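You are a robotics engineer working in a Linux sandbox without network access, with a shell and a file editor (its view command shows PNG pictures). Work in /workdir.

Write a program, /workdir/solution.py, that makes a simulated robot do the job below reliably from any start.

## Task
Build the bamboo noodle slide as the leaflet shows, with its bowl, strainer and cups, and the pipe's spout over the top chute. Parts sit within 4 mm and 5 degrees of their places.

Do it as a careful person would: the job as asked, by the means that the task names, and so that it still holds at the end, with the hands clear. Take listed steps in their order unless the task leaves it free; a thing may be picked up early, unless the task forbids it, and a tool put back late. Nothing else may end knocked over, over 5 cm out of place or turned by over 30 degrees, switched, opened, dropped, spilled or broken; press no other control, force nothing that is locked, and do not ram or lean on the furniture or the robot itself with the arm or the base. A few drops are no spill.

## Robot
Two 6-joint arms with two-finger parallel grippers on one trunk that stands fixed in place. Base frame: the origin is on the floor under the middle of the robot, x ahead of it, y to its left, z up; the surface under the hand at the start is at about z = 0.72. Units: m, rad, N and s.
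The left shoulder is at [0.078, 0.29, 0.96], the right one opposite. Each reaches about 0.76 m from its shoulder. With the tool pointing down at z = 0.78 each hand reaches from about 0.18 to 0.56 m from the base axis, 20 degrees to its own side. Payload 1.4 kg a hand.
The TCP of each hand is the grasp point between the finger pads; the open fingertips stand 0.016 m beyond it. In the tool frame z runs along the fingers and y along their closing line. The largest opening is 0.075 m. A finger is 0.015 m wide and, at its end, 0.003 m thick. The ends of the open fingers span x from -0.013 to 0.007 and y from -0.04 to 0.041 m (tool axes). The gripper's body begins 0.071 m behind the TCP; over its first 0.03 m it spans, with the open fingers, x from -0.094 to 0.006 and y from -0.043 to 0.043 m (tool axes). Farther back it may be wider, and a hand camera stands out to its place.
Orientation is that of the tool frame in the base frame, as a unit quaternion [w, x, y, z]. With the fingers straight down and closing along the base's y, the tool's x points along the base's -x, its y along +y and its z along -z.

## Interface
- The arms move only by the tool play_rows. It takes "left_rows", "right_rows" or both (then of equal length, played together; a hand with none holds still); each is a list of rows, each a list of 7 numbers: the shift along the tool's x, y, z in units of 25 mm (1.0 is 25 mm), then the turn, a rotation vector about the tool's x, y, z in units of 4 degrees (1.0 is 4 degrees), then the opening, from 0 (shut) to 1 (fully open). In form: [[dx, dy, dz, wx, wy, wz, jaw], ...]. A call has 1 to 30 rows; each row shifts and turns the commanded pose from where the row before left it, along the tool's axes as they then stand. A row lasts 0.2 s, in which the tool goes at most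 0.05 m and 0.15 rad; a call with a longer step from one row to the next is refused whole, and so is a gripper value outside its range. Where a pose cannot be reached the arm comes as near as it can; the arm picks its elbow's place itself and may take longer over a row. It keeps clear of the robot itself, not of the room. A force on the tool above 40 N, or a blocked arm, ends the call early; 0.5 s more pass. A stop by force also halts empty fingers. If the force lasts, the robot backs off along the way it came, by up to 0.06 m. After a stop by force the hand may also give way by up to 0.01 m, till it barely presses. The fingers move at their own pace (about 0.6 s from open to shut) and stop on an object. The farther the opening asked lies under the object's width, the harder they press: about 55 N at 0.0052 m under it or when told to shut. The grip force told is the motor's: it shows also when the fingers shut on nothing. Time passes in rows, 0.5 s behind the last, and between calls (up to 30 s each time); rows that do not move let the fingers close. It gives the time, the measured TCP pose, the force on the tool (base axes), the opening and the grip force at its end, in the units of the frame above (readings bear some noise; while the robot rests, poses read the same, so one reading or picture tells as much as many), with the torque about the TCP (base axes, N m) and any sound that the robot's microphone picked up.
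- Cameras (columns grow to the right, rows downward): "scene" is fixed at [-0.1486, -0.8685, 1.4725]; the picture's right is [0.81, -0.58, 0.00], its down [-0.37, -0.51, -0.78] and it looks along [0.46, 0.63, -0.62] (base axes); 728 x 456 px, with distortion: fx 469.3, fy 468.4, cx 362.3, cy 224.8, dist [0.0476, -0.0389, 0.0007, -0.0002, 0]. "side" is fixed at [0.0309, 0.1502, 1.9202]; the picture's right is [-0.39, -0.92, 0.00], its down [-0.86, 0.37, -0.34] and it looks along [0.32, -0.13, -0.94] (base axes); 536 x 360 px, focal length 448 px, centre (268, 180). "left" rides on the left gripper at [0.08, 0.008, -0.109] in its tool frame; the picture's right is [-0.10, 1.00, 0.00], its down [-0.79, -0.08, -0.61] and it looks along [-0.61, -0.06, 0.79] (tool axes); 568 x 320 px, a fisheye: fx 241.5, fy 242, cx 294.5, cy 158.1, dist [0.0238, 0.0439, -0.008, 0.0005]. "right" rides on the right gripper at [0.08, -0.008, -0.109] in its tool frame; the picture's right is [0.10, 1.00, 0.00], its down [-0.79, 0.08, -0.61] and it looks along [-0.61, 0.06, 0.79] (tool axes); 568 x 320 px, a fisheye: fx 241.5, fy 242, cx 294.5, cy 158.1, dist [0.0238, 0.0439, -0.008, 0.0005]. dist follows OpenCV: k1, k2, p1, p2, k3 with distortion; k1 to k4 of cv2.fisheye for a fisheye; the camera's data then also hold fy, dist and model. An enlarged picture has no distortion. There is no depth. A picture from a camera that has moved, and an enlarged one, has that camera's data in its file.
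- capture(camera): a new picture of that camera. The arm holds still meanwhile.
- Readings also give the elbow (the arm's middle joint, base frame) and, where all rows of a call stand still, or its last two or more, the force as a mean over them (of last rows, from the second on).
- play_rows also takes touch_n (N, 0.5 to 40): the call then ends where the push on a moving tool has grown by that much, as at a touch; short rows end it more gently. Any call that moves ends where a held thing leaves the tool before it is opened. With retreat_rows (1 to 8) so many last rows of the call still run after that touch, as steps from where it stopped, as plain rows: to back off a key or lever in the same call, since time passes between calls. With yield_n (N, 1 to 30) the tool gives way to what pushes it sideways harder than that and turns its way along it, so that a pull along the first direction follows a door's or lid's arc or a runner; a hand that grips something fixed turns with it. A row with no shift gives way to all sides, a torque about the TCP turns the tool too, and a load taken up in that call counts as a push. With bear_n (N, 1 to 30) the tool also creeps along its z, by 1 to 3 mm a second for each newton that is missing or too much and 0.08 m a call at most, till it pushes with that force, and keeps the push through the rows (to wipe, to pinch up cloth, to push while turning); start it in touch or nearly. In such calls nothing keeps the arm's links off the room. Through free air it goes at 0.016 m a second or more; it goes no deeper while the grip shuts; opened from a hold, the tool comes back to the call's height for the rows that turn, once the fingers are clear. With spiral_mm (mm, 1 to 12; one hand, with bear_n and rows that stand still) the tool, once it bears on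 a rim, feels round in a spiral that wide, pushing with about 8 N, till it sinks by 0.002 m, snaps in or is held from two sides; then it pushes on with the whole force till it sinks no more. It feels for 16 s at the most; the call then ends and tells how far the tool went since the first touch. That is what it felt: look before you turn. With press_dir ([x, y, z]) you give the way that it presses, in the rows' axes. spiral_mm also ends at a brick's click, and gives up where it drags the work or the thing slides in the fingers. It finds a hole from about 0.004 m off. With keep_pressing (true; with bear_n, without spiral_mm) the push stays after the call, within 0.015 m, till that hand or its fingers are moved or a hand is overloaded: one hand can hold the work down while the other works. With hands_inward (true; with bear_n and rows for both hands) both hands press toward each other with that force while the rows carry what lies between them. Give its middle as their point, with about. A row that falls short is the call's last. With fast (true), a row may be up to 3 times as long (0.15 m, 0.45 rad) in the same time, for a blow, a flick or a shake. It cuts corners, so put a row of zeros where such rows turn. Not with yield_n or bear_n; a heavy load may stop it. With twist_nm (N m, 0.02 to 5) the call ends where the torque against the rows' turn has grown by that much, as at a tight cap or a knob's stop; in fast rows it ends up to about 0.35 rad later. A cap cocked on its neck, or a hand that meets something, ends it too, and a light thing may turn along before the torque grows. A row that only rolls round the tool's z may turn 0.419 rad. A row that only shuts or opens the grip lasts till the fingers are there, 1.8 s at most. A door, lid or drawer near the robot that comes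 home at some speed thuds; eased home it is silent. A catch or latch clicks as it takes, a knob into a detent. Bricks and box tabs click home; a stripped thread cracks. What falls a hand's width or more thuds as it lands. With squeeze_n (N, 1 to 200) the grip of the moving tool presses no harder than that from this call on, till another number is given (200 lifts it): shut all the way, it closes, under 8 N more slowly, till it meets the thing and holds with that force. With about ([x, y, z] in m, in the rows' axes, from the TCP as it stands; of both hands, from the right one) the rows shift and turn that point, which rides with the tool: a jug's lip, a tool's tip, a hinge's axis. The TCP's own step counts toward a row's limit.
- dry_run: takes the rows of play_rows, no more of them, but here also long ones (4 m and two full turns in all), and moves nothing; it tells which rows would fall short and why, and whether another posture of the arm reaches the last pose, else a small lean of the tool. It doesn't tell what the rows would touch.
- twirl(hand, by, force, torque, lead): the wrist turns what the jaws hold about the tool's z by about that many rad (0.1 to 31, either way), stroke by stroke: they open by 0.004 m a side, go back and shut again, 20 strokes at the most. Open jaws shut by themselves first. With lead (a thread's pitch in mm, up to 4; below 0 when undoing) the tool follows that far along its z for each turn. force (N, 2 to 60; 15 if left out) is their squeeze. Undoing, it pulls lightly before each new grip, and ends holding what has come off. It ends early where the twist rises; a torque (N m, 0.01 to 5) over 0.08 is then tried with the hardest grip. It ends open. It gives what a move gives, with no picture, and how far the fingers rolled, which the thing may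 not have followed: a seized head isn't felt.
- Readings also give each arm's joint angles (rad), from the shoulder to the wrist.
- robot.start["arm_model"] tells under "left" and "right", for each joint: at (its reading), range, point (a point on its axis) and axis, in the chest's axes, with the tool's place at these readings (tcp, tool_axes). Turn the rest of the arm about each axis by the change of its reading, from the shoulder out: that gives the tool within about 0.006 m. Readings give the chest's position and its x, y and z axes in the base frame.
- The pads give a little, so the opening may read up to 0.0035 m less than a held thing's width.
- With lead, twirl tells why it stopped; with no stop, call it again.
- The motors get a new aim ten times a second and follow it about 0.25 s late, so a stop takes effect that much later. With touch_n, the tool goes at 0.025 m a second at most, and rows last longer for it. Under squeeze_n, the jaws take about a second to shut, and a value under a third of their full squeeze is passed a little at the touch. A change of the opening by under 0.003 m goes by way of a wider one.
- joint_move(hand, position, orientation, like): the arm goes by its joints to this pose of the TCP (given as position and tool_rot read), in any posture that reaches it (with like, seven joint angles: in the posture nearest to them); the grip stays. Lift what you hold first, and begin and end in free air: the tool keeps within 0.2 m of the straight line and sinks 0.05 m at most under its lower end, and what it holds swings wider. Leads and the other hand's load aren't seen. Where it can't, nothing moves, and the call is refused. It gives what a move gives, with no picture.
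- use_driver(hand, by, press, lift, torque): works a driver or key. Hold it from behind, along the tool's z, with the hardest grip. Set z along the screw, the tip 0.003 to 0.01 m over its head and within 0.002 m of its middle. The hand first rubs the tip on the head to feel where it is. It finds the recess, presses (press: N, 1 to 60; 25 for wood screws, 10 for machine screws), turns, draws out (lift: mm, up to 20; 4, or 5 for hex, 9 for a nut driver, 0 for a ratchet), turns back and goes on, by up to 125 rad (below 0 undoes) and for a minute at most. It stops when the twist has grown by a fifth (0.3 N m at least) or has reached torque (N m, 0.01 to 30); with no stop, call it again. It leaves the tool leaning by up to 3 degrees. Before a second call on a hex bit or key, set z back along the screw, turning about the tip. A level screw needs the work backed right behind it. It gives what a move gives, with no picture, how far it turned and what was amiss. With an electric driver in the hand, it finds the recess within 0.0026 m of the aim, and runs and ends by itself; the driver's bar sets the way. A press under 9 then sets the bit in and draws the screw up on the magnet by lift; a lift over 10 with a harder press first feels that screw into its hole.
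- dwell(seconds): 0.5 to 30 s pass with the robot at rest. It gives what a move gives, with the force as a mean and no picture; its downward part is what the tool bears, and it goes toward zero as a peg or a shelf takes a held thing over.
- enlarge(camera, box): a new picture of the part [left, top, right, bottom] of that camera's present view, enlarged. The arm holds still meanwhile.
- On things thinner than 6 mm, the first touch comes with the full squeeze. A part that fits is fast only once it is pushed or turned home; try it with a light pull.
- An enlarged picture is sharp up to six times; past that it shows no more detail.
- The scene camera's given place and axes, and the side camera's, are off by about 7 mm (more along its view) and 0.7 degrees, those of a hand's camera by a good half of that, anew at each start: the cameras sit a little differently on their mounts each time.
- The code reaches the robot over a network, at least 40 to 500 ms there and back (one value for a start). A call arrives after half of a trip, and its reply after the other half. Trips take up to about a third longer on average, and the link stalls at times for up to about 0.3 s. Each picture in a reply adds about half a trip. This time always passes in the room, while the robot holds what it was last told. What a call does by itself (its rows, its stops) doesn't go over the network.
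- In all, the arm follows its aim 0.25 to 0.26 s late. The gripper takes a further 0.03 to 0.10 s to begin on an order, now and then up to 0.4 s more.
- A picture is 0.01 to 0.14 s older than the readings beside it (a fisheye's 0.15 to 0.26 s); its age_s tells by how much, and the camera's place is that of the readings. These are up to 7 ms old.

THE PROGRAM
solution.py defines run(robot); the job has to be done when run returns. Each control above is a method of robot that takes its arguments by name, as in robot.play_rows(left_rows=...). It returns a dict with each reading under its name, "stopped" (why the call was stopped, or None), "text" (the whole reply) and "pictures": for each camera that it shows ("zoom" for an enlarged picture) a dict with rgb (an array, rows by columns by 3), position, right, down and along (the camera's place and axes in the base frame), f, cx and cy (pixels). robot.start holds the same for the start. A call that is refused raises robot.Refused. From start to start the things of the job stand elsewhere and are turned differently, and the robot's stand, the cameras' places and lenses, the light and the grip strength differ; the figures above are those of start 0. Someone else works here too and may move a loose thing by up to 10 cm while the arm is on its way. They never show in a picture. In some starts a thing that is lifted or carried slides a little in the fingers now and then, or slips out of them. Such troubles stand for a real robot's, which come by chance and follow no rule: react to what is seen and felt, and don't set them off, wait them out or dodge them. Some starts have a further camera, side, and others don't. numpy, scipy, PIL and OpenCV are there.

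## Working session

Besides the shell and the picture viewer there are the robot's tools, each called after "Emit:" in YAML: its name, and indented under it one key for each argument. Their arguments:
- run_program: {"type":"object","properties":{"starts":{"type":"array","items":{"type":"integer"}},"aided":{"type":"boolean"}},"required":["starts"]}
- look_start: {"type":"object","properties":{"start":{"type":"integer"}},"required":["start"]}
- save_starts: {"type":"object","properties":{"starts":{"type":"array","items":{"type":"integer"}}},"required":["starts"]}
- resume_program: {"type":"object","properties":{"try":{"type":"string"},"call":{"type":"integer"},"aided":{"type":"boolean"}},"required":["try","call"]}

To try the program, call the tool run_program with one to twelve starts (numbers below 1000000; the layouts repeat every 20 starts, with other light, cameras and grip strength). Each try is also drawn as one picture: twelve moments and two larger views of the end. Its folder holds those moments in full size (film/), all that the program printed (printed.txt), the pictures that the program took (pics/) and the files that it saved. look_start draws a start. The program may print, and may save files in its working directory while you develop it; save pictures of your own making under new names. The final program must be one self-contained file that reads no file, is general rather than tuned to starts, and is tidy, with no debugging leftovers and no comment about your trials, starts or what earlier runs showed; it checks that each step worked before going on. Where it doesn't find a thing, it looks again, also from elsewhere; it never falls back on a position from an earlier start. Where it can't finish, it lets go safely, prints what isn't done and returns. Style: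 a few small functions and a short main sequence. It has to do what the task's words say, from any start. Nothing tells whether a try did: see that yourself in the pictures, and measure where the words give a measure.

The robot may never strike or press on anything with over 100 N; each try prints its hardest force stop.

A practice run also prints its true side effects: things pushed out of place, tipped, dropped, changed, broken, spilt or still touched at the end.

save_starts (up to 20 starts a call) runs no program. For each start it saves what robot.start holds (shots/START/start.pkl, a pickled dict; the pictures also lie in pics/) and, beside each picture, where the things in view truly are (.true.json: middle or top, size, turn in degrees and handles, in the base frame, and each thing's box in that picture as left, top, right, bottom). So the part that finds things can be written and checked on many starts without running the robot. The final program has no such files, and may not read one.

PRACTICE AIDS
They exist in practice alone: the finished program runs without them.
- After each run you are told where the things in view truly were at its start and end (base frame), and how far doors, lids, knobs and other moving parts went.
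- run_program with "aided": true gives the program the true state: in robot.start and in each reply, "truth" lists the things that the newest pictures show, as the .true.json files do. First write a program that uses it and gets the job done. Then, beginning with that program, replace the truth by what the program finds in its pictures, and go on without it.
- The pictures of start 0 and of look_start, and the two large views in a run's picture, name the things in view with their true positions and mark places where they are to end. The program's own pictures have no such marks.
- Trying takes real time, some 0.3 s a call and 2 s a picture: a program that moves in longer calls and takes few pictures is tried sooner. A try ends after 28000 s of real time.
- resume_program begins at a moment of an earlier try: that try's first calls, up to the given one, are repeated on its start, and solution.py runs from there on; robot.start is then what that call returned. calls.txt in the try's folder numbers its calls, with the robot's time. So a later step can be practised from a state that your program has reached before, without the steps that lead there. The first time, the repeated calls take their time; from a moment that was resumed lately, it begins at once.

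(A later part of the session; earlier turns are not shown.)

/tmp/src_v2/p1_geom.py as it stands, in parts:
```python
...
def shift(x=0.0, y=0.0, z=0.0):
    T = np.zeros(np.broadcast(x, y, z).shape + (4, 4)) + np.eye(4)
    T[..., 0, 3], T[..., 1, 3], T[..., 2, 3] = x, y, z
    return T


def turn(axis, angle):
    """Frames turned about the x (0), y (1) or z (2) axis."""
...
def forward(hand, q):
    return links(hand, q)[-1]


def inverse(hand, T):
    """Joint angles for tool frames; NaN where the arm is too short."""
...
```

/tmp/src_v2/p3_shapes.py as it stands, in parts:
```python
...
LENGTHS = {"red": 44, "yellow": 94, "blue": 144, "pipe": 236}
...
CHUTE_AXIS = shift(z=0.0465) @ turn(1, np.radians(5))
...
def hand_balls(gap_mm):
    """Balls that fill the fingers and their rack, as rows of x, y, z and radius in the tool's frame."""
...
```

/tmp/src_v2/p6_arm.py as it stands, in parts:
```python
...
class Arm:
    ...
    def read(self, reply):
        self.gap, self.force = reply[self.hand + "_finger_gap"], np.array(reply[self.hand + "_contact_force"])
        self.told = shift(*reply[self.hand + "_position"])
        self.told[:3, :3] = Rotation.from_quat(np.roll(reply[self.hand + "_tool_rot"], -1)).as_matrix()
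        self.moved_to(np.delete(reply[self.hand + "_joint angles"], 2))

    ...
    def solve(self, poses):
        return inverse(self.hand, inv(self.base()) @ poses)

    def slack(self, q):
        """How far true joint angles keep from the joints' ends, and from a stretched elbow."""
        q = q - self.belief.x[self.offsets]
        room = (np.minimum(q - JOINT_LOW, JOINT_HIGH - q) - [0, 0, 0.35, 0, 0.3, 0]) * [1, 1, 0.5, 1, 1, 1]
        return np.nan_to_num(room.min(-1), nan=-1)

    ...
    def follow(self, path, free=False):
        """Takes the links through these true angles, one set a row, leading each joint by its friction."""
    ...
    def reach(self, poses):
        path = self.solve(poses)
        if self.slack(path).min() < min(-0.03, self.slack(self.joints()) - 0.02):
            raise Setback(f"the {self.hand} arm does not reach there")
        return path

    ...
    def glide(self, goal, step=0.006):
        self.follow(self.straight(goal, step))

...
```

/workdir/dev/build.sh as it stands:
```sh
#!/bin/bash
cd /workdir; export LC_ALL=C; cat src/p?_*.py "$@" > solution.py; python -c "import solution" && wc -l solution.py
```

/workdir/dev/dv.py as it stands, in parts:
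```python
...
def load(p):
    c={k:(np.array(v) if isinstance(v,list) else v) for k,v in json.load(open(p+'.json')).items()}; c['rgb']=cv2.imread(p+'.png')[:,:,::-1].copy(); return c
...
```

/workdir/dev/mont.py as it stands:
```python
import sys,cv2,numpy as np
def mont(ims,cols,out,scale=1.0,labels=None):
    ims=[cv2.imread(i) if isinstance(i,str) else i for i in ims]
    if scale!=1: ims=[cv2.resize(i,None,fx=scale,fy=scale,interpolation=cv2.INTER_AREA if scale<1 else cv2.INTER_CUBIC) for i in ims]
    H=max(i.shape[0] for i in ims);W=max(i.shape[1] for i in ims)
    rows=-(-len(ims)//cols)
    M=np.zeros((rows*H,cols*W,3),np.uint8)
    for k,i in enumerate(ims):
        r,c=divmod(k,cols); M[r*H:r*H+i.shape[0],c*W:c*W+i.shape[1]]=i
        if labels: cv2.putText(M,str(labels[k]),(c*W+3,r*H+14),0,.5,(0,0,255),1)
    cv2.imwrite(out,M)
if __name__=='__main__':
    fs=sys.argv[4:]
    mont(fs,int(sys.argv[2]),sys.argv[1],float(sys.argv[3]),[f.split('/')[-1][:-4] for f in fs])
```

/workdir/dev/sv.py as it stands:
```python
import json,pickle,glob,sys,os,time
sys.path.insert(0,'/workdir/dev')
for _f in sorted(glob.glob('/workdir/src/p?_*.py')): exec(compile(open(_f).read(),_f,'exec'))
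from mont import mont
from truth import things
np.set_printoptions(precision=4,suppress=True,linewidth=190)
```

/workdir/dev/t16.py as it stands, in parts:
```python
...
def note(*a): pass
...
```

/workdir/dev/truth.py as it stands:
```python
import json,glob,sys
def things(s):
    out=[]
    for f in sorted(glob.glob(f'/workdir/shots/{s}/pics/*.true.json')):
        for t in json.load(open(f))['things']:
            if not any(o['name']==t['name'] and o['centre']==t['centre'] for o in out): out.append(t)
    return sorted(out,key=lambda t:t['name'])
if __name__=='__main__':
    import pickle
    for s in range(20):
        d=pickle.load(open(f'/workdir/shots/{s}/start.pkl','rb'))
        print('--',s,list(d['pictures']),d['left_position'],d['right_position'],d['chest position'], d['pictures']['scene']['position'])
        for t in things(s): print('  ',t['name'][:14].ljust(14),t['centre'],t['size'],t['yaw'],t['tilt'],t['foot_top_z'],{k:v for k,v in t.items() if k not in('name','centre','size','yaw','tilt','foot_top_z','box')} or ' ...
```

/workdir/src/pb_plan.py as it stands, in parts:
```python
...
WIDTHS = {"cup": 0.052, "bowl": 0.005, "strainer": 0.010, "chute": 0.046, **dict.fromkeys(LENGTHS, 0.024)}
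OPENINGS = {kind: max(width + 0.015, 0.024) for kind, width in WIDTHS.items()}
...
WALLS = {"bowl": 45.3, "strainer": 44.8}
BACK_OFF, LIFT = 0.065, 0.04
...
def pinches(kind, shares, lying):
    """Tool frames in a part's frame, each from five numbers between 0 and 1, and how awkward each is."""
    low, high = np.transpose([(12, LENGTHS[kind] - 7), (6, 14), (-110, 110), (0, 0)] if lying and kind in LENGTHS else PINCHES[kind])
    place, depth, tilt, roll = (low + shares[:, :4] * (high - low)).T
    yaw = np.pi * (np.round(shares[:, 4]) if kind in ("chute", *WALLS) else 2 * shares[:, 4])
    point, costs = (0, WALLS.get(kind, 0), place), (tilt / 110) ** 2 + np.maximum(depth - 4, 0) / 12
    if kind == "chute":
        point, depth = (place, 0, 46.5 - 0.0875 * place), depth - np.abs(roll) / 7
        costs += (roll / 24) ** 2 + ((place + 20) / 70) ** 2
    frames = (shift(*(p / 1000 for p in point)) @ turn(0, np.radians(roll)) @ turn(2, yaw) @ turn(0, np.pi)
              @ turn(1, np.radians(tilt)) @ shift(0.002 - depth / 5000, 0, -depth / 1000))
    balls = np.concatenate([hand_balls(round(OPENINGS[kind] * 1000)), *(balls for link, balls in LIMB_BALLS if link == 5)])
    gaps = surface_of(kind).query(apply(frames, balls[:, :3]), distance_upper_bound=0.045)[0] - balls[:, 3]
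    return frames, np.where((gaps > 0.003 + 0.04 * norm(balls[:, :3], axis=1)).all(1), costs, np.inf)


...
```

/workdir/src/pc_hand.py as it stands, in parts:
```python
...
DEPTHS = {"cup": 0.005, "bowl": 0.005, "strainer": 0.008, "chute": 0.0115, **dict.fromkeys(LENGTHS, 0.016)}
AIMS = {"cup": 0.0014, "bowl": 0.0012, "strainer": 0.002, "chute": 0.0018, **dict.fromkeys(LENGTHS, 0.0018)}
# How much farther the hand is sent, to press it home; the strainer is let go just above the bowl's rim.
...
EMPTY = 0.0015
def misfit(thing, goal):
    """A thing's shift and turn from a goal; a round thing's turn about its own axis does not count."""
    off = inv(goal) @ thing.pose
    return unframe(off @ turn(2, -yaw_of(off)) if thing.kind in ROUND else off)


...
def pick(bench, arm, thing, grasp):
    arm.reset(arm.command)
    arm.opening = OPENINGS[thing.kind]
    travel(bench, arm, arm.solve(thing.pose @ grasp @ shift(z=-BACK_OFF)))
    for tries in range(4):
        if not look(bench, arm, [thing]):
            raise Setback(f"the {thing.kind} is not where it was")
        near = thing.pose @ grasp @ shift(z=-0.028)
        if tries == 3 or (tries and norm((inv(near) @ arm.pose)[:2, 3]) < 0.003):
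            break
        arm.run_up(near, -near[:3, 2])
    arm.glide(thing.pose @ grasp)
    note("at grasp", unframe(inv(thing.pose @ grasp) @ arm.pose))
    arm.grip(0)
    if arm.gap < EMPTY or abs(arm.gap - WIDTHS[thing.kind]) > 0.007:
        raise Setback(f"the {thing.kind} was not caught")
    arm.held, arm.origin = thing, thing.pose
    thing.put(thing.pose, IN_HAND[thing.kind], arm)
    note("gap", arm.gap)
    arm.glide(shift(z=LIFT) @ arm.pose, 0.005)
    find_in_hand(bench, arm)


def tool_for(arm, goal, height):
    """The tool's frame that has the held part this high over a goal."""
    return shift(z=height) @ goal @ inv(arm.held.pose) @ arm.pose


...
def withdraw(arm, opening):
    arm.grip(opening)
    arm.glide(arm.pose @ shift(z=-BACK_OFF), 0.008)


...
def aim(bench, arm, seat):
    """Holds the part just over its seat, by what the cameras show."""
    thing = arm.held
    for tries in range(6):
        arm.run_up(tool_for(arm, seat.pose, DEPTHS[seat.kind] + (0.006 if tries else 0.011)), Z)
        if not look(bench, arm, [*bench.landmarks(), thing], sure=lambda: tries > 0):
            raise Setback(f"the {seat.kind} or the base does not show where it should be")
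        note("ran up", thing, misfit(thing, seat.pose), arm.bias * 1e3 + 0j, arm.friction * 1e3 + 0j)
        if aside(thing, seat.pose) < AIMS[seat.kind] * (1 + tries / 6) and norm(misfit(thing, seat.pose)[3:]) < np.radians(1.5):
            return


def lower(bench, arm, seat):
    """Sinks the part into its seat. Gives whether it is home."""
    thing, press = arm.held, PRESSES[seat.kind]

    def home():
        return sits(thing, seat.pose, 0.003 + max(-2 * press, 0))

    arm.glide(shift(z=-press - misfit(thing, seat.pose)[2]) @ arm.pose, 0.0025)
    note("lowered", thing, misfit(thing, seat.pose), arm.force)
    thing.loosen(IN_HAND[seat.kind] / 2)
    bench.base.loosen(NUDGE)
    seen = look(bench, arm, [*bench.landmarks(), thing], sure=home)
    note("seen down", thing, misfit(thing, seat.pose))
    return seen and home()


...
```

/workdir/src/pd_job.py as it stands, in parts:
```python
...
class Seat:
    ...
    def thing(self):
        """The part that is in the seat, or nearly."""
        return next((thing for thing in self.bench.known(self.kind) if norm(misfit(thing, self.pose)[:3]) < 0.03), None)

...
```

View /workdir/runs/013_start2/film.png

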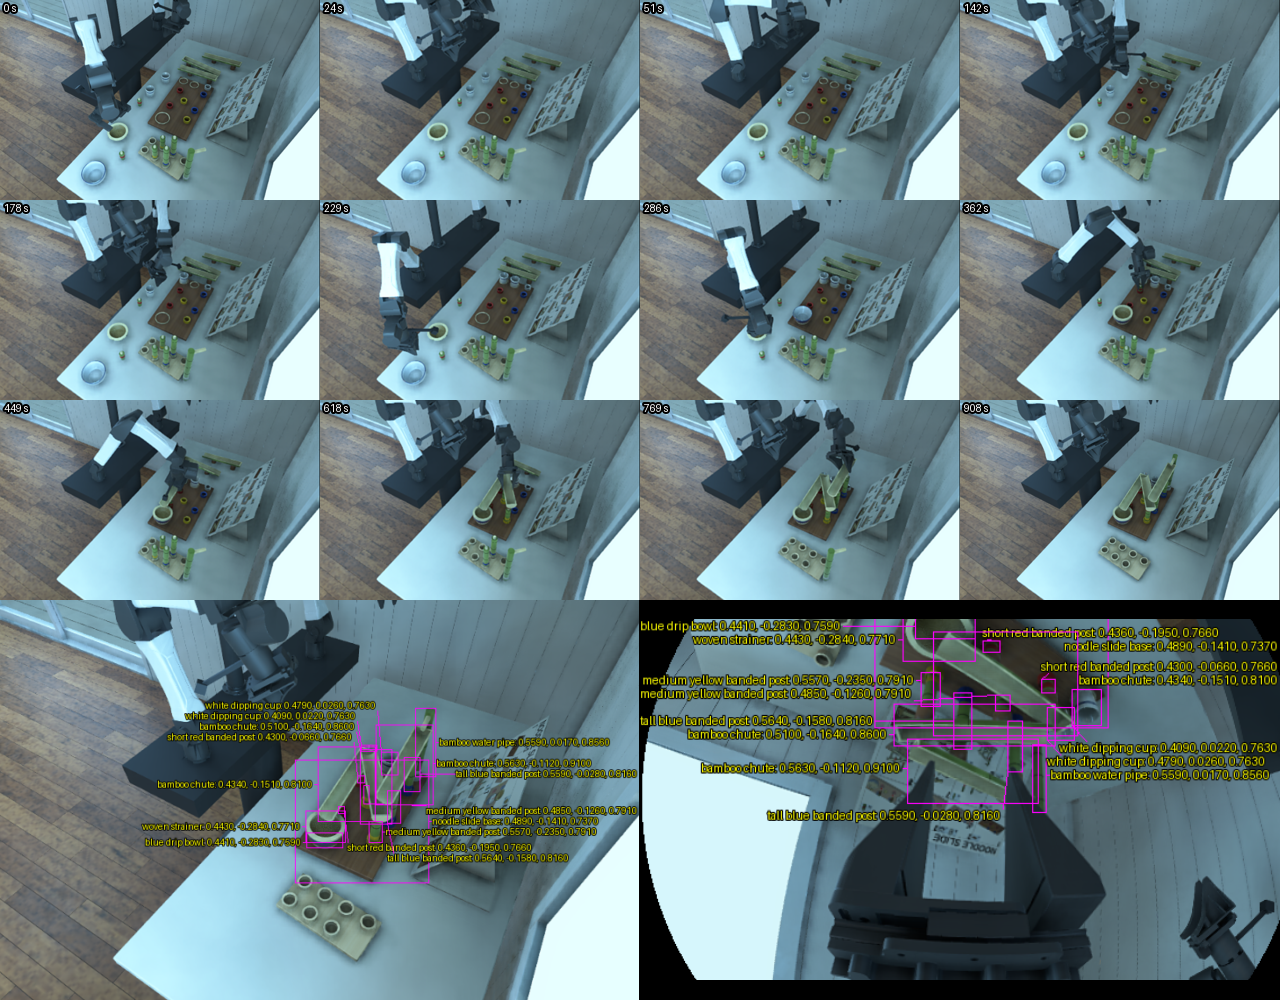

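```bash
cd /workdir; cp -r src /tmp/src_013; grep -v " see " runs/013_start2/notes.txt | sed -n '/^351 /,/^403/p' | head -24 | cut -c1-150; echo; grep -v " see " runs/013_start3/notes.txt | sed -n '/^273 /,$p' | cut -c1-150
```

```text
351 788s released chute [0.2 0.1 -0.7 | -0.1 -0.2 -0.0]
351 788s move pipe right 6.39 [-2.1 1.8 184.3 | 40.0 108.3 -26.1] False
358 810s at grasp [-3.3 0.1 0.2 | 0.3 -0.1 -0.2]
359 811s gap 0.0228
361 814s in hand pipe 1 0.703 0.703
361 814s slid [-0.6 -0.3 -0.3 | 0.0 -0.7 0.3]
364 826s in hand pipe 1 0.685 0.685
364 826s slid [0.0 -0.2 -0.1 | 0.0 -0.1 0.1]
367 833s set pipe [2.4 -1.8 2.0 | -0.2 -0.5 -0.1] [ 0.4 -0.2  3.3]
370 837s released pipe [0.3 -0.1 1.1 | 0.3 -0.2 0.3]
370 837s move pipe left 2.12 [-4.2 0.3 162.7 | 164.7 -6.1 68.2] True
377 858s at grasp [-1.1 -1.4 1.8 | -0.1 -0.4 0.2]
378 860s gap 0.0228
380 863s in hand pipe 2 0.636 0.636
380 863s slid [0.1 -0.6 0.1 | 0.0 0.2 -0.2]
383 878s in hand pipe 1 0.667 0.667
383 878s slid [-0.1 0.2 0.6 | 3.0 0.2 -2.4]
387 882s ran up pipe [-4.8 -2.5 16.7 | -0.9 0.8 0.3] [ 1 -8  1 -1 -7  5] [ 6 20 15 21 17 13]
391 888s ran up pipe [-0.9 -0.1 16.2 | -0.1 0.4 0.3] [  0  -5 -15  12 -11   1] [ 7 19 11 18 18 13]
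392 893s lowered pipe [0.2 0.2 -0.1 | 0.1 -0.2 0.1] [10.7 -0.6  1.2]
393 893s seen down pipe [1.3 -1.0 -0.9 | -0.1 -0.7 2.3]
394 895s SETBACK the left arm does not reach there
403 905s final cup 0.716 [0.4 -0.4 0.0 | 0.2 -0.1 0.0]

273 557s released chute [0.0 0.2 0.3 | -0.4 -0.3 -0.0]
273 557s move blue right 3.91 [-10.1 -1.8 140.5 | -9.6 107.9 6.9] True
279 576s at grasp [-1.1 1.2 -0.7 | 0.2 -0.2 0.0]
280 577s gap 0.0227
282 580s in hand blue 1 0.674 0.674
282 580s slid [0.0 1.3 -0.4 | 0.4 -1.4 -0.3]
285 588s in hand blue 1 0.72 0.72
287 588s slid [-0.4 0.3 1.0 | 0.8 1.4 0.1]
291 592s ran up blue [0.7 -4.1 16.4 | -0.9 -0.7 -0.0] [ -2 -12   2  -3  -2   2] [ 8 19 16 19 14 11]
295 596s ran up blue [0.4 -0.0 23.5 | -0.2 -0.0 -0.0] [ -1 -11   5  -8   1   2] [ 8 19 17 21 13 11]
296 600s lowered blue [-0.4 1.7 13.4 | 0.2 0.2 0.0] [-0.7  0.7  4.2]
299 600s seen down blue [-0.2 1.6 13.8 | 0.1 0.1 -0.0]
301 603s in hand blue 1 0.702 0.702
303 603s slid [0.0 -0.1 -0.2 | -0.2 0.4 0.1]
307 607s ran up blue [0.4 -1.6 24.0 | -0.3 -0.2 -0.0] [ -2 -10   3  -7   0   0] [ 8 18 17 21 13 11]
308 612s lowered blue [-0.2 0.0 11.7 | 0.1 -0.0 -0.0] [-1.8  0.6  3.9]
311 612s seen down blue [0.0 0.6 12.6 | 0.2 -0.1 -0.0]
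313 615s in hand blue 1 0.694 0.694
315 615s slid [-0.0 -0.1 -0.1 | -0.3 0.4 0.1]
319 619s ran up blue [0.4 1.0 27.8 | 0.1 0.1 0.0] [-1 -7  2 -4  1  3] [ 8 18 16 21 13 11]
320 623s lowered blue [-0.9 5.2 15.2 | 1.1 0.4 -0.0] [-0.4  0.8  4.8]
323 623s seen down blue [-0.3 2.6 14.9 | 0.1 0.4 -0.0]
325 626s in hand blue 1 0.751 0.751
327 626s slid [0.0 -0.1 -0.0 | -0.3 0.1 0.1]
331 630s ran up blue [0.5 0.3 23.5 | -0.0 -0.2 0.0] [ -1 -10   0   3   0   4] [ 8 17 16 19 13 10]
332 634s lowered blue [0.4 2.2 12.7 | 0.6 -0.1 -0.0] [-1.8  0.4  4.2]
335 634s seen down blue [0.2 1.5 13.7 | 0.1 -0.1 -0.0]
336 638s SETBACK the blue does not go into its seat
341 649s in hand blue 1 0.841 0.841
341 649s slid [0.1 0.0 -0.2 | -0.2 -0.5 0.2]
344 655s set blue [0.3 1.3 0.4 | 0.5 -0.2 0.0] [1.1 0.6 3.2]
347 659s released blue [0.4 -0.0 -0.1 | 0.6 0.3 -0.0]
351 659s move blue left 2.27 [-3.1 -3.2 93.6 | -50.5 118.3 25.4] True
358 684s at grasp [-0.8 -0.2 -0.7 | 0.3 -0.1 -0.1]
359 685s gap 0.0227
361 688s in hand blue 2 0.506 0.627
361 688s slid [-1.0 0.0 0.6 | -0.3 0.5 -1.4]
364 696s in hand blue 2 0.636 0.636
364 696s slid [0.6 -0.0 -0.4 | -0.4 -0.5 0.3]
367 700s ran up blue [-0.2 -0.0 28.4 | 0.0 0.1 0.0] [ 0  5 -6  1  0 -1] [ 7 20 15 21 15 11]
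368 704s lowered blue [0.5 0.4 0.2 | 0.2 -0.1 0.0] [ 1.4 -0.5  3.4]
369 704s seen down blue [0.5 0.8 -0.4 | 0.3 -0.2 0.0]
372 708s released blue [-0.2 0.5 -0.4 | -0.4 -0.2 0.0]
372 708s move blue right 2.78 [-3.7 5.1 142.1 | 60.9 120.1 -27.2] True
379 727s at grasp [-1.2 -0.4 0.9 | -0.3 0.1 0.3]
380 728s gap 0.0224
382 731s in hand blue 1 0.724 0.724
382 731s slid [-0.1 -0.1 0.4 | 0.0 1.1 0.2]
385 740s in hand blue 7 0.519 0.538
385 740s slid [0.4 0.1 -0.9 | 2.0 -4.6 2.6]
389 743s ran up blue [6.8 -6.2 29.4 | -2.2 -2.0 0.0] [  0  -1  11 -14  -2   1] [ 9 21 21 24 16 11]
391 747s ran up blue [0.2 -3.3 16.1 | -0.6 0.1 0.0] [  0  -2   3 -10   1   0] [ 9 21 20 23 15 11]
393 750s ran up blue [0.8 -2.3 15.9 | -0.5 0.1 0.0] [ 1 -4 -5 -4  3 -1] [ 8 21 18 22 15 11]
395 753s ran up blue [1.9 -2.9 16.0 | -0.5 -0.5 -0.0] [  1  -5 -11  -2   0   0] [ 9 22 16 22 16 11]
397 756s ran up blue [1.9 -1.2 19.2 | -0.3 -0.1 -0.0] [  1  -6 -14   0  -1   2] [ 8 22 15 21 16 11]
398 759s lowered blue [-1.1 1.7 3.3 | 0.4 0.5 0.0] [0.4 0.8 3. ]
401 759s seen down blue [0.3 0.3 5.3 | -0.1 0.0 -0.0]
403 763s in hand blue 8 0.513 0.513
403 763s slid [0.1 0.1 -0.4 | 0.1 -1.5 0.1]
407 766s ran up blue [1.1 1.0 31.5 | -0.4 -0.9 -0.0] [  0  -1 -10   0  -3  -1] [ 9 21 15 21 16 11]
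408 771s lowered blue [-0.4 1.3 0.3 | -0.3 -0.5 -0.0] [1.  0.8 2.1]
409 771s seen down blue [-1.1 1.2 -0.4 | -0.4 -0.2 -0.0]
412 775s released blue [0.5 -0.4 -0.6 | -0.5 -0.3 0.0]
412 775s move chute left 8.99 [-20.2 -0.0 48.3 | 0.3 161.9 2.2] False
421 798s at grasp [1.1 -0.0 -0.1 | -0.2 0.2 0.1]
422 799s gap 0.0448
424 802s in hand chute 1 0.731 0.731
424 802s slid [-0.2 0.5 -0.4 | 0.2 -0.0 -0.1]
426 804s in hand chute 1 0.836 0.836
426 804s slid [-0.0 0.0 -0.0 | 0.3 -0.0 -0.2]
429 810s set chute [0.3 -0.2 -0.0 | -0.1 0.1 -0.2] [ 0.4 -1.1  2.6]
432 814s released chute [0.5 0.3 0.3 | -0.5 0.0 -0.3]
432 814s move chute left 5.15 [-57.8 3.2 47.8 | 21.1 121.7 42.8] True
438 826s at grasp [0.2 -1.1 0.3 | 0.1 -0.0 -0.4]
439 827s SETBACK the chute was not caught
445 831s move chute left 5.31 [-45.3 3.3 46.6 | 21.3 122.6 44.4] True
450 836s SETBACK the chute is not where it was
454 836s move chute left 5.56 [-52.1 3.5 47.2 | 21.8 122.2 45.6] True
460 849s at grasp [1.8 1.5 -0.3 | 0.0 0.2 0.1]
461 850s SETBACK the chute was not caught
467 854s move chute left 5.55 [-51.9 3.4 47.1 | 21.0 123.8 45.2] True
473 867s at grasp [0.1 0.4 -0.1 | 0.1 -0.1 0.1]
474 869s SETBACK the chute was not caught
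480 873s move chute left 5.56 [-50.5 3.8 46.9 | 21.1 125.4 48.2] True
486 885s at grasp [0.5 -0.5 0.1 | 0.3 -0.4 0.1]
487 887s SETBACK the chute was not caught
```

```bash
cd /workdir/dev; cat > t28.py <<'E'
from sv import *
L=pickle.load(open(sys.argv[1]+'/log.pkl','rb')); h=sys.argv[2]; name=sys.argv[5] if len(sys.argv)>5 else None
for i in range(int(sys.argv[3]),int(sys.argv[4])+1):
    n,k,r=L[i]
    if isinstance(r,str): print(i,n,'REFUSED',r[:200]); continue
    s='%d %s %s'%(i,n,k.get('camera',len(k.get(h+'_rows',[]))))
    if h+'_finger_gap' in r: s+=' t%.0f gap %.1f grip %.0f F %s q %s'%(r['time'],r[h+'_finger_gap']*1e3,r[h+'_grip_force'],r[h+'_contact_force'],np.delete(r[h+'_joint angles'],2))
    if name and 'truth' in r: s+=' '+' '.join('%s y%.0f t%.0f'%(t['centre'],t['yaw'],t['tilt']) for t in (r['truth']['things'] if isinstance(r['truth'],dict) else r['truth']) if name in t['name'] and (len(sys.argv)<7 or eval(sys.argv[6])))
    print(s, r.get('stopped') or '', *[f'{a}={r[a]}' for a in r if 'sound' in a or 'heard' in a])
E
python t28.py ../runs/013_start3 left 433 463 chute "t['centre'][1]>.2"; python t28.py ../runs/013_start2 left 391 397; ls ../runs/013_start3/pics | tail -40 | tr '\n' ' '
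```

```text
433 joint_move 0 t816 gap 60.8 grip 0 F [6.3, -0.8, -1.2] q [0.176 0.766 1.381 0.709 1.686 0.157] [0.563, 0.239, 0.748] y8 t0 
434 play_rows 15 t820 gap 60.8 grip 0 F [0.7, -0.2, 2.9] q [ 0.581  0.639  2.143 -0.276  2.485 -0.082] [0.563, 0.239, 0.748] y8 t0 
435 capture left [0.563, 0.239, 0.748] y8 t0 
436 play_rows 13 t823 gap 60.8 grip 0 F [-4.7, 1.6, 3.2] q [ 0.496  0.735  2.079 -0.386  2.443 -0.19 ] [0.563, 0.239, 0.748] y8 t0 
437 capture left [0.563, 0.239, 0.748] y8 t0 
438 play_rows 7 t826 gap 60.8 grip 0 F [-4.6, 0.8, 3.0] q [ 0.44   0.808  2.033 -0.466  2.41  -0.244] [0.563, 0.239, 0.748] y8 t0 
439 play_rows 1 t827 gap 7.6 grip 60 F [-2.4, 0.5, 1.7] q [ 0.436  0.812  2.032 -0.483  2.402 -0.257] [0.562, 0.259, 0.754] y14 t7 
440 play_rows 1 t828 gap 25.4 grip 0 F [-3.7, 0.8, 2.3] q [ 0.436  0.812  2.032 -0.483  2.402 -0.257] [0.562, 0.255, 0.748] y13 t0 
441 play_rows 11 t831 gap 25.4 grip 0 F [3.6, -1.0, -3.2] q [ 0.576  0.654  2.138 -0.3    2.491 -0.093] [0.562, 0.255, 0.748] y13 t0 
442 capture scene [0.562, 0.255, 0.748] y13 t0 
443 capture side [0.562, 0.255, 0.748] y13 t0 
444 capture left [0.562, 0.255, 0.748] y13 t0 
445 capture right [0.562, 0.255, 0.748] y13 t0 
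446 joint_move 0 t835 gap 25.4 grip 0 F [3.6, -1.2, -2.8] q [ 0.578  0.653  2.143 -0.297  2.491 -0.087] [0.562, 0.255, 0.748] y13 t0 
447 play_rows 5 t836 gap 60.5 grip 0 F [-3.7, 2.8, 2.4] q [ 0.557  0.686  2.053 -0.209  2.498 -0.091] [0.562, 0.255, 0.748] y13 t0 
448 capture left [0.562, 0.255, 0.748] y13 t0 
449 enlarge scene [0.562, 0.255, 0.748] y13 t0 
450 enlarge side [0.562, 0.255, 0.748] y13 t0 
451 capture scene [0.562, 0.255, 0.748] y13 t0 
452 capture side [0.562, 0.255, 0.748] y13 t0 
453 capture left [0.562, 0.255, 0.748] y13 t0 
454 capture right [0.562, 0.255, 0.748] y13 t0 
455 joint_move 0 t842 gap 60.5 grip 0 F [-4.7, 1.6, 2.6] q [ 0.557  0.686  2.051 -0.208  2.498 -0.093] [0.562, 0.255, 0.748] y13 t0 
456 play_rows 3 t843 gap 60.5 grip 0 F [2.7, -1.9, -3.2] q [ 0.579  0.684  2.065 -0.187  2.52  -0.075] [0.562, 0.255, 0.748] y13 t0 
457 capture left [0.562, 0.255, 0.748] y13 t0 
458 play_rows 13 t847 gap 60.5 grip 0 F [-3.5, 0.7, 2.9] q [ 0.49   0.766  2.019 -0.316  2.487 -0.204] [0.562, 0.255, 0.748] y13 t0 
459 capture left [0.562, 0.255, 0.748] y13 t0 
460 play_rows 7 t849 gap 60.5 grip 0 F [-4.8, 1.1, 3.0] q [ 0.431  0.829  1.986 -0.403  2.447 -0.284] [0.562, 0.255, 0.748] y13 t0 
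461 play_rows 1 t850 gap 2.7 grip 60 F [-2.8, 0.8, 4.1] q [ 0.429  0.831  1.984 -0.419  2.443 -0.3  ] [0.555, 0.28, 0.756] y7 t27 
462 play_rows 1 t852 gap 20.8 grip 0 F [-3.2, 0.4, 3.0] q [ 0.429  0.833  1.984 -0.419  2.443 -0.298] [0.556, 0.287, 0.751] y8 t15 
463 play_rows 11 t854 gap 20.8 grip 0 F [3.5, -1.2, -3.7] q [ 0.569  0.682  2.075 -0.208  2.522 -0.124] [0.554, 0.296, 0.748] y8 t0 
391 enlarge side 
392 play_rows 10 t893 gap 22.8 grip 54 F [10.7, -0.6, 1.2] q [0.222 1.141 0.688 1.171 0.815 1.733] 
393 capture left 
394 play_rows 1 t895 gap 38.6 grip 0 F [-6.0, -0.1, -1.5] q [0.222 1.138 0.675 1.173 0.813 1.731] 
395 capture scene 
396 capture side 
397 capture left 
494_zoom.json 494_zoom.png 495_zoom.json 495_zoom.png 496_scene.json 496_scene.png 497_side.json 497_side.png 498_left.json 498_left.png 499_right.json 499_right.png 502_left.json 502_left.png 504_left.json 504_left.png 509_scene.json 509_scene.png 510_side.json 510_side.png 511_left.json 511_left.png 512_right.json 512_right.png 515_left.json 515_left.png 517_left.json 517_left.png 522_scene.json 522_scene.png 523_side.json 523_side.png 524_left.json 524_left.png 525_right.json 525_right.png 528_left.json 528_left.png 530_left.json 530_left.png 
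```

```bash
cd /workdir/dev; export OMP_NUM_THREADS=1; cat > t29.py <<'E'
from sv import *
q=np.array([0.222,1.138,0.675,1.173,0.813,1.731]); T=forward('left',q); print(T)
for d in 0,.02,.04,.065: print(inverse('left',T@shift(z=-d)))
E
python t29.py; sed -n '/^370 /,/^394/p' ../runs/013_start2/notes.txt | cut -c1-120
```

```text
[[-0.1067 -0.9934 -0.0415  0.5589]
 [-0.711   0.1055 -0.6952  0.0379]
 [ 0.695  -0.0447 -0.7176  0.9084]
 [ 0.      0.      0.      1.    ]]
[0.222 1.138 0.675 1.173 0.813 1.731]
[0.1956 1.1394 0.6142 1.2571 0.8092 1.695 ]
[0.1691 1.1575 0.5208 1.3577 0.8061 1.6585]
[0.1356    nan    nan    nan 0.8031 1.6123]
370 837s    see right pipe 0.89
370 837s released pipe [0.3 -0.1 1.1 | 0.3 -0.2 0.3]
370 837s move pipe left 2.12 [-4.2 0.3 162.7 | 164.7 -6.1 68.2] True
374 851s    see left pipe 0.42
376 855s    see left pipe 0.51
377 858s at grasp [-1.1 -1.4 1.8 | -0.1 -0.4 0.2]
378 860s gap 0.0228
380 863s in hand pipe 2 0.636 0.636
380 863s    see left pipe 0.64
380 863s slid [0.1 -0.6 0.1 | 0.0 0.2 -0.2]
383 878s in hand pipe 1 0.667 0.667
383 878s    see left base 0.47 yellow 0.31 pipe 0.67
383 878s slid [-0.1 0.2 0.6 | 3.0 0.2 -2.4]
385 882s    see left base 0.51 yellow 0.54 pipe 0.27
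386 882s    see scene base 0.58 blue 0.70 pipe 0.62
387 882s    see side base 0.62 blue 0.80 pipe 0.56
387 882s ran up pipe [-4.8 -2.5 16.7 | -0.9 0.8 0.3] [ 1 -8  1 -1 -7  5] [ 6 20 15 21 17 13]
389 888s    see left base 0.45 yellow 0.46 pipe 0.19
390 888s    see scene base 0.56 yellow 0.66 blue 0.69 pipe 0.62
391 888s    see side base 0.63 blue 0.82 pipe 0.62
391 888s ran up pipe [-0.9 -0.1 16.2 | -0.1 0.4 0.3] [  0  -5 -15  12 -11   1] [ 7 19 11 18 18 13]
392 893s lowered pipe [0.2 0.2 -0.1 | 0.1 -0.2 0.1] [10.7 -0.6  1.2]
393 893s    see left base 0.43 yellow 0.39 pipe 0.64
393 893s seen down pipe [1.3 -1.0 -0.9 | -0.1 -0.7 2.3]
394 895s SETBACK the left arm does not reach there
```

```bash
cd /workdir/dev; python t28.py ../runs/013_start2 left 369 396 pipe | sed 's/ q \[[^]]*\]//' | cut -c1-150; python - <<'E'
from mont import mont
import cv2,glob,os
fs=sorted(glob.glob('/workdir/runs/013_start2/pics/*.png')); print([os.path.basename(f) for f in fs[-24:]])
print(open('/workdir/runs/013_start2/calls.txt').read()[-700:])
E
```

```text
369 play_rows 0 t837 gap 61.1 grip 0 F [0.5, -0.4, 1.4] [0.509, 0.141, 0.838] y56 t0 
370 capture right [0.509, 0.141, 0.838] y56 t0 
371 play_rows 0 t844 gap 61.1 grip 0 F [1.8, -0.3, 1.2] [0.509, 0.141, 0.838] y56 t0 
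372 joint_move 0 t845 gap 61.1 grip 0 F [1.8, -0.4, 2.2] [0.509, 0.141, 0.838] y56 t0 
373 play_rows 24 t851 gap 38.9 grip 0 F [-3.4, 6.0, 0.2] [0.509, 0.141, 0.838] y56 t0 
374 capture left [0.509, 0.141, 0.838] y56 t0 
375 play_rows 13 t855 gap 38.9 grip 0 F [-0.1, -0.4, 2.1] [0.509, 0.141, 0.838] y56 t0 
376 capture left [0.509, 0.141, 0.838] y56 t0 
377 play_rows 7 t858 gap 38.9 grip 0 F [-0.8, 0.0, 2.2] [0.509, 0.141, 0.838] y56 t0 
378 play_rows 1 t860 gap 22.8 grip 54 F [-2.2, 0.2, 3.4] [0.509, 0.141, 0.838] y56 t0 
379 play_rows 11 t863 gap 22.8 grip 54 F [-1.1, 0.7, -3.1] [0.506, 0.146, 0.87] y56 t2 
380 capture left [0.506, 0.146, 0.87] y56 t2 
381 play_rows 30 t872 gap 22.8 grip 54 F [-6.6, 2.4, -4.9] [0.503, 0.115, 0.984] y-149 t70 
382 play_rows 28 t878 gap 22.8 grip 54 F [-4.7, 1.6, -0.1] [0.559, 0.02, 0.896] y-83 t1 
383 capture left [0.559, 0.019, 0.896] y-83 t1 
384 play_rows 11 t882 gap 22.8 grip 54 F [2.2, -1.4, -1.1] [0.558, 0.02, 0.873] y-86 t1 
385 capture left [0.558, 0.02, 0.873] y-86 t1 
386 enlarge scene [0.558, 0.02, 0.873] y-86 t1 
387 enlarge side [0.558, 0.02, 0.873] y-86 t1 
388 play_rows 12 t888 gap 22.8 grip 54 F [10.0, -2.5, 0.1] [0.559, 0.017, 0.872] y-86 t0 
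389 capture left [0.559, 0.017, 0.872] y-86 t0 
390 enlarge scene [0.559, 0.017, 0.872] y-86 t0 
391 enlarge side [0.559, 0.017, 0.872] y-86 t0 
392 play_rows 10 t893 gap 22.8 grip 54 F [10.7, -0.6, 1.2] [0.559, 0.017, 0.856] y-86 t0 
393 capture left [0.559, 0.017, 0.856] y-86 t0 
394 play_rows 1 t895 gap 38.6 grip 0 F [-6.0, -0.1, -1.5] [0.559, 0.017, 0.856] y-85 t0 
395 capture scene [0.559, 0.017, 0.856] y-85 t0 
396 capture side [0.559, 0.017, 0.856] y-85 t0 
['400_right.png', '405_right.png', '408_right.png', '410_right.png', '414_right.png', '418_left.png', '421_left.png', '425_left.png', '428_left.png', '430_left.png', '431_zoom.png', '432_zoom.png', '434_left.png', '435_zoom.png', '436_zoom.png', '438_left.png', '440_scene.png', '441_side.png', '442_left.png', '443_right.png', '445_zoom.png', '446_zoom.png', '447_zoom.png', '448_zoom.png']
 s capture
371 844.2 s play_rows
372 845.3 s joint_move
373 851.1 s play_rows
374 851.5 s capture
375 855.3 s play_rows
376 855.7 s capture
377 858.3 s play_rows
378 859.6 s play_rows
379 862.8 s play_rows
380 863.2 s capture
381 871.8 s play_rows
382 878.3 s play_rows
383 878.7 s capture
384 882.1 s play_rows
385 882.5 s capture
386 883.3 s enlarge
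387 884.0 s enlarge
388 887.6 s play_rows
389 888.0 s capture
390 888.7 s enlarge
391 889.4 s enlarge
392 892.6 s play_rows
393 893.0 s capture
394 894.7 s play_rows
395 895.1 s capture
396 895.8 s capture
397 896.4 s capture
398 897.0 s capture
399 905.2 s play_rows
400 905.7 s enlarge
401 906.3 s enlarge
402 906.9 s enlarge
403 907.5 s enlarge
```

```bash
cd /workdir/dev; cat leads.py; python leads.py ../runs/013_start3 383 410
```

```text
from t9 import *
def moves(d):
    """per play_rows call: index, hand, command path, reading before, reply reading, picture reading"""
    L=pickle.load(open(d+'/log.pkl','rb')); out=[]; st=L[0][2]; T={}; M={}; last={}
    NOM={'left':frame([.0802,.0078,-.1092,-.4964,-.5476,1.6014]),'right':frame([.0802,-.0078,-.1097,-.5336,-.484,1.4156])}
    for h in SIDE:
        T[h]=shift(*st[h+'_position']); T[h][:3,:3]=Rotation.from_quat(np.roll(st[h+'_tool_rot'],-1)).as_matrix()
    for i,(n,k,r) in enumerate(L):
        if n=='play_rows':
            for h in SIDE:
                if h+'_rows' in k:
                    P=[T[h]]
                    for row in np.array(k[h+"_rows"]).round(int(os.environ.get("DEC",12))): P.append(P[-1]@frame(row[:6]*ROW_UNITS))
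                    T[h]=P[-1]; last[h]=dict(i=i,h=h,c=inverse(h,np.array(P)),q=np.delete(r[h+'_joint angles'],2),pic=None,F=np.array(r[h+'_contact_force']),M=np.array(r[h+'_wrist_torque']),gap=r[h+'_finger_gap'],t=r['time'],stop=r['stopped']); out.append(last[h])
        elif n=='capture' and k['camera'] in last and last[k['camera']]['pic'] is None:
            h=k['camera']; last[h]['pic']=inverse(h,camera_frame(r['pictures'][h])@inv(NOM[h]))
    return out
if __name__=='__main__':
    o=moves(sys.argv[1]); pickle.dump(o,open(sys.argv[1]+'/moves.pkl','wb')); a,b=map(int,sys.argv[2:4]); f=lambda v:' '.join('%4d'%x for x in np.round(v*1e3))
    prev={}
    for m in o:
        p=prev.get(m['h']); q=m['q'] if m['pic'] is None else m['pic']
        if a<=m['i']<=b: print(m['i'],m['h'][0],'%2d'%(len(m['c'])-1),'last run',f(m['c'][-1]-m['c'][max(-9,-len(m['c']))]),'| lead',f(m['c'][-1]-q),'| dq',f(q-p),'| creep',f(q-m['q']))
        prev[m['h']]=q
    print([m for m in o if m['i']<=b][-1]['c'][-1])
383 r 30 last run    0  390    0    0    0    0 | lead    4   17    3  -28  -10   -9 | dq  292 -171   67 -210 -933 -966 | creep    0    0    0    0    0    0
384 r  6 last run    0  143    0    0    0    0 | lead    0   19    7  -29  -11   -8 | dq    3  141   -4    1    1   -1 | creep    1    2   -4    3    1   -1
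386 r 12 last run  -37  -56  104  -94  -61  -15 | lead   -9  -22   36  -41  -19   -9 | dq   -8  139 -291  222    6  -75 | creep    2    3   -6    1    1   -1
390 r 11 last run  -36  -14   41  -40  -61  -40 | lead   -9  -24   20  -34  -14  -11 | dq   -5  -77  220 -184  -23   23 | creep    2    1   -3    2    0   -1
392 r 11 last run  -36  -58   82  -89  -60  -40 | lead   -7  -26    9  -25  -12  -13 | dq   -1    0    0   -2   -1   -1 | creep    0   -1   -3    2    0    0
394 r 11 last run  -36  -59   78  -86  -59  -41 | lead   -9  -27    1  -23  -19  -10 | dq    2    0   -3    6    5   -7 | creep    1    1   -3    3    2   -1
396 r 11 last run  -36  -60   75  -85  -60  -40 | lead   -8  -28   -1  -21  -19   -8 | dq   -3    0   -8    2   -7   -3 | creep    2    1   -2    1    0   -2
398 r 11 last run    1   29   46  -53    1    1 | lead   -6   25    6  -20   -4   -7 | dq   -1    2   69  -83  -12    0 | creep    2    1   -4    2    1    0
402 r 10 last run   -1    5  -81   83   -1   -1 | lead   -8  -23  -30   18  -15   -9 | dq   -2   -2 -102  113   -3    0 | creep    2    0   -3    2    2    0
404 r 11 last run  -36  -61   81  -88  -61  -40 | lead  -10  -21    5  -22  -21  -12 | dq    9   19  -47   27   24    2 | creep    2    1    0    2    2    0
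408 r 16 last run    1   35   48  -54    1    1 | lead   -5   24   11  -29   -7   -8 | dq   -2    4  121 -126  -11   -1 | creep    1    1   -3    3    1   -1
410 r  1 last run    0    0    0    0    0    0 | lead   -4   25    6  -12   -6   -9 | dq   -1   -1    5  -17   -1    1 | creep    0    0    0    0    0    0
[ 0.2093  1.0409  0.8842  0.4677  1.1971 -0.3743]
```

```bash
cd /workdir; grep -h -A3 -E "move (bowl|strainer)" runs/013*/notes.txt >/dev/null; grep -h " gap " runs/01[23]*/notes.txt | awk '{print $4}' | sort | uniq -c | tr '\n' ';'; python - <<'E'
p='/workdir/src/pb_plan.py'; s=open(p).read()
old=s[s.index('    point, costs = (0, WALLS'):s.index('    balls = np.concatenate([hand_balls(round(OPENINGS')]
new='''    point, costs = shift(0, WALLS.get(kind, 0) / 1000, place / 1000) @ turn(0, np.radians(roll)), (tilt / 110) ** 2 + np.maximum(depth - 4, 0) / 12
    if kind == "chute":
        # From the side, the fingers have to reach past the far rim, and to meet that first.
        point = CHUTE_AXIS @ shift(place / 1000) @ turn(0, np.radians(roll)) @ shift(0, -roll * np.abs(roll) / 460e3, -np.abs(roll) / 4.4e3)
        costs += (roll / 24) ** 2 + ((place + 20) / 70) ** 2
    frames = point @ turn(2, yaw) @ turn(0, np.pi) @ turn(1, np.radians(tilt)) @ shift(0.002 - depth / 5000, 0, -depth / 1000)
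'''
s=s.replace(old,new)
open(p,'w').write(s)
p='/workdir/src/pc_hand.py'; s=open(p).read()
s=s.replace('    if arm.gap < EMPTY or abs(arm.gap - WIDTHS[thing.kind]) > 0.007:','    if not 0.75 * WIDTHS[thing.kind] - 0.002 < arm.gap < WIDTHS[thing.kind] + 0.007:')
s=s.replace('''    arm.glide(arm.pose @ shift(z=-BACK_OFF), 0.008)
''','''    poses = arm.pose @ shift(z=np.linspace(0, -BACK_OFF, 9))
    arm.glide(poses[np.cumprod(arm.slack(arm.solve(poses[1:])) > -0.02).sum()], 0.008)
''')
s=s.replace('''    note("lowered", thing, misfit(thing, seat.pose), arm.force)
''','''    note("lowered", thing, misfit(thing, seat.pose), arm.force)
    if press > 0 and misfit(thing, seat.pose)[2] > 0.002:
        stir(arm, seat.pose)
        arm.glide(tool_for(arm, seat.pose, -press))
        note("stirred", thing, misfit(thing, seat.pose), arm.force)
''')
s=s.replace('''def lower(bench''','''def stir(arm, goal):
    """Works a part that has caught on an edge into its seat: presses it down and leads it round in shrinking circles."""
    angles, radii = np.arange(24) * np.pi / 4, np.linspace(0.0035, 0, 24)
    arm.follow(arm.reach(shift(radii * np.cos(angles), radii * np.sin(angles)) @ tool_for(arm, goal, -0.01)))


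def lower(bench''')
s=s.replace('"chute": 0.0018, **dict.fromkeys(LENGTHS, 0.0018)}','"chute": 0.002, **dict.fromkeys(LENGTHS, 0.002)}')
s=s.replace('DEPTHS[seat.kind] + (0.006 if tries else 0.011)','DEPTHS[seat.kind] + (0.008 if tries else 0.011)')
open(p,'w').write(s)
E
cd dev;  export OMP_NUM_THREADS=1; python t16.py 3 > /tmp/a.txt 2>&1 & python t16.py 18 > /tmp/b.txt 2>&1; wait; cat /tmp/a.txt /tmp/b.txt; grep -h -E "ran up|lowered" ../runs/013_start2/notes.txt | cut -c1-70
```

```text
      1 0.0046;      2 0.0049;      1 0.0097;      1 0.0104;      1 0.0109;      8 0.0224;      8 0.0226;      4 0.0227;      4 0.0228;      1 0.0396;      1 0.0435;      2 0.0446;      1 0.0447;      2 0.0448;      1 0.0449;      1 0.045;      1 0.0481;      1 0.0483;      1 0.0485;      1 0.0486;      1 0.0492;      1 0.0499;3 42s cup:l1.5 cup:l1.5 bow:r1.4 str:r4.8 red:r1.7 red:r1.6 chu:l2.0 yel:r2.0 yel:r3.2 chu:l6.0>(7s) chu:r2.2 blu:r3.8(7s) blu:r2.4 chu:l5.7 pip:r5.7> pip:l2.1
18 47s cup:l1.5 cup:l1.5 bow:r1.4 str:r4.8 red:r1.6 red:r1.7 chu:l2.2(5s) yel:r1.9 yel:r1.9 chu:l3.1 blu:r5.9(6s) blu:r2.8 chu:l9.0> chu:r5.1 pip:r12.6> pip:r5.6>(5s) pip:l2.0
42 150s ran up cup [-2.0 -2.6 11.5 | -0.1 0.9 -0.0] [-1 -8  2 -3 -2 -1
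44 155s ran up cup [-1.7 -0.6 9.7 | -0.4 0.0 0.0] [ 0 -7 -1 -2 -1  1] 
46 159s ran up cup [0.9 1.8 11.2 | 0.3 -0.3 -0.0] [ 0 -7 -2  2 -2  1] 
48 162s ran up cup [1.7 0.9 13.8 | 0.2 -0.2 0.0] [-1 -5  2 -1 -2 -1] [
49 166s lowered cup [0.8 0.6 -0.1 | 0.0 -0.1 -0.0] [-0.2  0.2  2.4]
68 202s ran up cup [-1.9 -1.8 13.6 | -0.6 1.2 0.0] [-1 -2  2 -9 -6  0]
70 207s ran up cup [-0.2 -0.2 9.8 | -0.4 -0.1 0.0] [  1  -5   3 -11  -
71 210s lowered cup [0.8 0.8 0.0 | -0.0 -0.4 -0.0] [-0.4 -0.7  2.8]
93 256s ran up bowl [0.1 -2.6 8.2 | -1.2 -0.5 0.0] [-2 -7 -4 -3 -7  4]
95 261s ran up bowl [1.0 -1.5 10.0 | -0.0 0.0 -0.0] [ 0 -7 -7 -1 -7  4
97 265s ran up bowl [0.5 1.6 12.7 | 0.4 0.1 0.0] [ 1 -5 -6 -1 -5  3] [
99 269s ran up bowl [-0.2 -0.0 10.2 | 0.1 -0.1 -0.0] [ 0 -5 -7  2 -6  
100 272s lowered bowl [-0.2 -0.0 -0.5 | 0.2 -0.1 -0.0] [0.2 0.2 1.1]
119 307s ran up strainer [0.2 1.1 17.4 | -0.4 0.2 0.0] [ 2 -2  1  2  0
120 312s lowered strainer [-0.0 0.5 2.7 | -0.4 0.3 0.0] [0.3 0.6 1.5]
141 357s ran up red [-1.1 -1.3 25.9 | -0.1 0.2 -0.0] [ 0  2 -7  7  2  
142 362s lowered red [-0.7 -0.2 -0.6 | -0.2 0.0 -0.0] [-0.3  0.3  4.4]
160 399s ran up red [-0.1 -0.3 26.5 | -0.1 0.3 -0.0] [ 2 -2  3 -5  2 -
161 404s lowered red [-0.4 -0.1 -0.9 | -0.1 0.4 -0.0] [0.  0.3 4. ]
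181 447s ran up chute [0.8 2.2 21.0 | 1.1 -1.0 -0.1] [-1 -5  6 -5 -9 -
183 452s ran up chute [0.6 0.8 18.3 | 0.2 0.0 -0.2] [ 0 -4  6 -5 -8 -1
184 456s lowered chute [0.7 -0.3 -1.3 | 0.1 0.2 -0.2] [-1.7  0.4  3. ]
204 497s ran up yellow [0.7 -2.7 24.5 | -0.3 -0.1 -0.0] [  1   6 -10  
206 502s ran up yellow [-0.4 0.3 22.2 | 0.0 0.2 0.0] [ 0  5 -9  5 -4  
207 506s lowered yellow [-0.3 0.4 0.0 | -0.2 0.4 -0.0] [ 1.2 -0.6  2.9
228 548s ran up yellow [-0.0 -1.0 24.2 | -0.7 0.3 0.0] [ 0 -2 -4 -1  2
229 554s lowered yellow [-0.3 0.2 -0.7 | -0.7 0.2 -0.0] [0.2 1.7 2.8]
253 602s ran up chute [2.3 -0.4 11.9 | -0.0 -0.8 0.0] [ 1 -8 -7  4  1 
257 607s ran up chute [5.0 0.4 14.9 | 0.0 -0.9 0.3] [  1  -4 -12  -3  
261 612s ran up chute [2.4 -0.6 17.8 | -0.1 -0.4 0.1] [  1  -1 -11  -8
265 618s ran up chute [-1.3 -0.5 20.8 | -0.3 0.4 -0.2] [ 0  0 -7 -8 -2
266 623s lowered chute [-1.6 0.1 -0.1 | -0.2 0.6 -0.4] [-0.5 -1.1  1.9
293 671s ran up blue [1.1 -1.4 26.1 | -0.6 0.1 -0.0] [ 1  0 -2 -5  5  
294 677s lowered blue [-0.2 0.2 -0.7 | -0.3 0.3 -0.0] [0.  1.7 3.9]
317 719s ran up blue [-0.2 -2.4 24.5 | -0.4 0.0 -0.0] [ 0 -1 -5 -3  3 
321 724s ran up blue [-0.7 -0.8 22.9 | -0.2 -0.3 0.0] [-2 -2  1 -9  1 
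322 730s lowered blue [-0.2 -0.6 -1.0 | -0.1 -0.3 -0.0] [-0.3  0.6  4.
344 773s ran up chute [-2.8 -3.1 16.9 | -0.9 0.8 0.1] [-1 -1 -2 -9 -5 
346 779s ran up chute [-0.6 0.4 18.4 | -0.1 -0.1 0.1] [ -1   0   0 -10
347 782s lowered chute [0.2 0.0 -0.3 | 0.1 -0.4 -0.1] [0.9 0.  1.8]
387 882s ran up pipe [-4.8 -2.5 16.7 | -0.9 0.8 0.3] [ 1 -8  1 -1 -7  
391 888s ran up pipe [-0.9 -0.1 16.2 | -0.1 0.4 0.3] [  0  -5 -15  12 
392 893s lowered pipe [0.2 0.2 -0.1 | 0.1 -0.2 0.1] [10.7 -0.6  1.2]
```

```bash
cd /workdir; dev/build.sh dev/rec.py; rm -rf __pycache__; (for i in $(seq 1 200); do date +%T; free -m | sed -n 2p; ps aux --sort=-%cpu | head -7 | tail -6 | awk '{print $3,$6,$11,$12,$13,$14}' | cut -c1-150; sleep 60; done > /tmp/mon.txt 2>&1 &) ; cat > dev/sum.sh <<'E'
#!/bin/bash
for d in /workdir/runs/$1_*; do echo "== $d $(stat -c %y $d/t0.txt | cut -c12-19) $(stat -c %y $d/notes.txt | cut -c12-19)"; grep -E "move|SETBACK|Trace|Error|stirred" $d/notes.txt | awk '{if($3=="move") printf "%s:%s%s%s(%.1f) ", $1,substr($4,1,3),toupper(substr($5,1,1)),($NF=="True"?"":">"),$6; else if($3=="stirred") printf "~%s ", $7; else print "\n   " $0}'; echo; done
E
chmod +x dev/sum.sh
```

```text
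1688 solution.py
```

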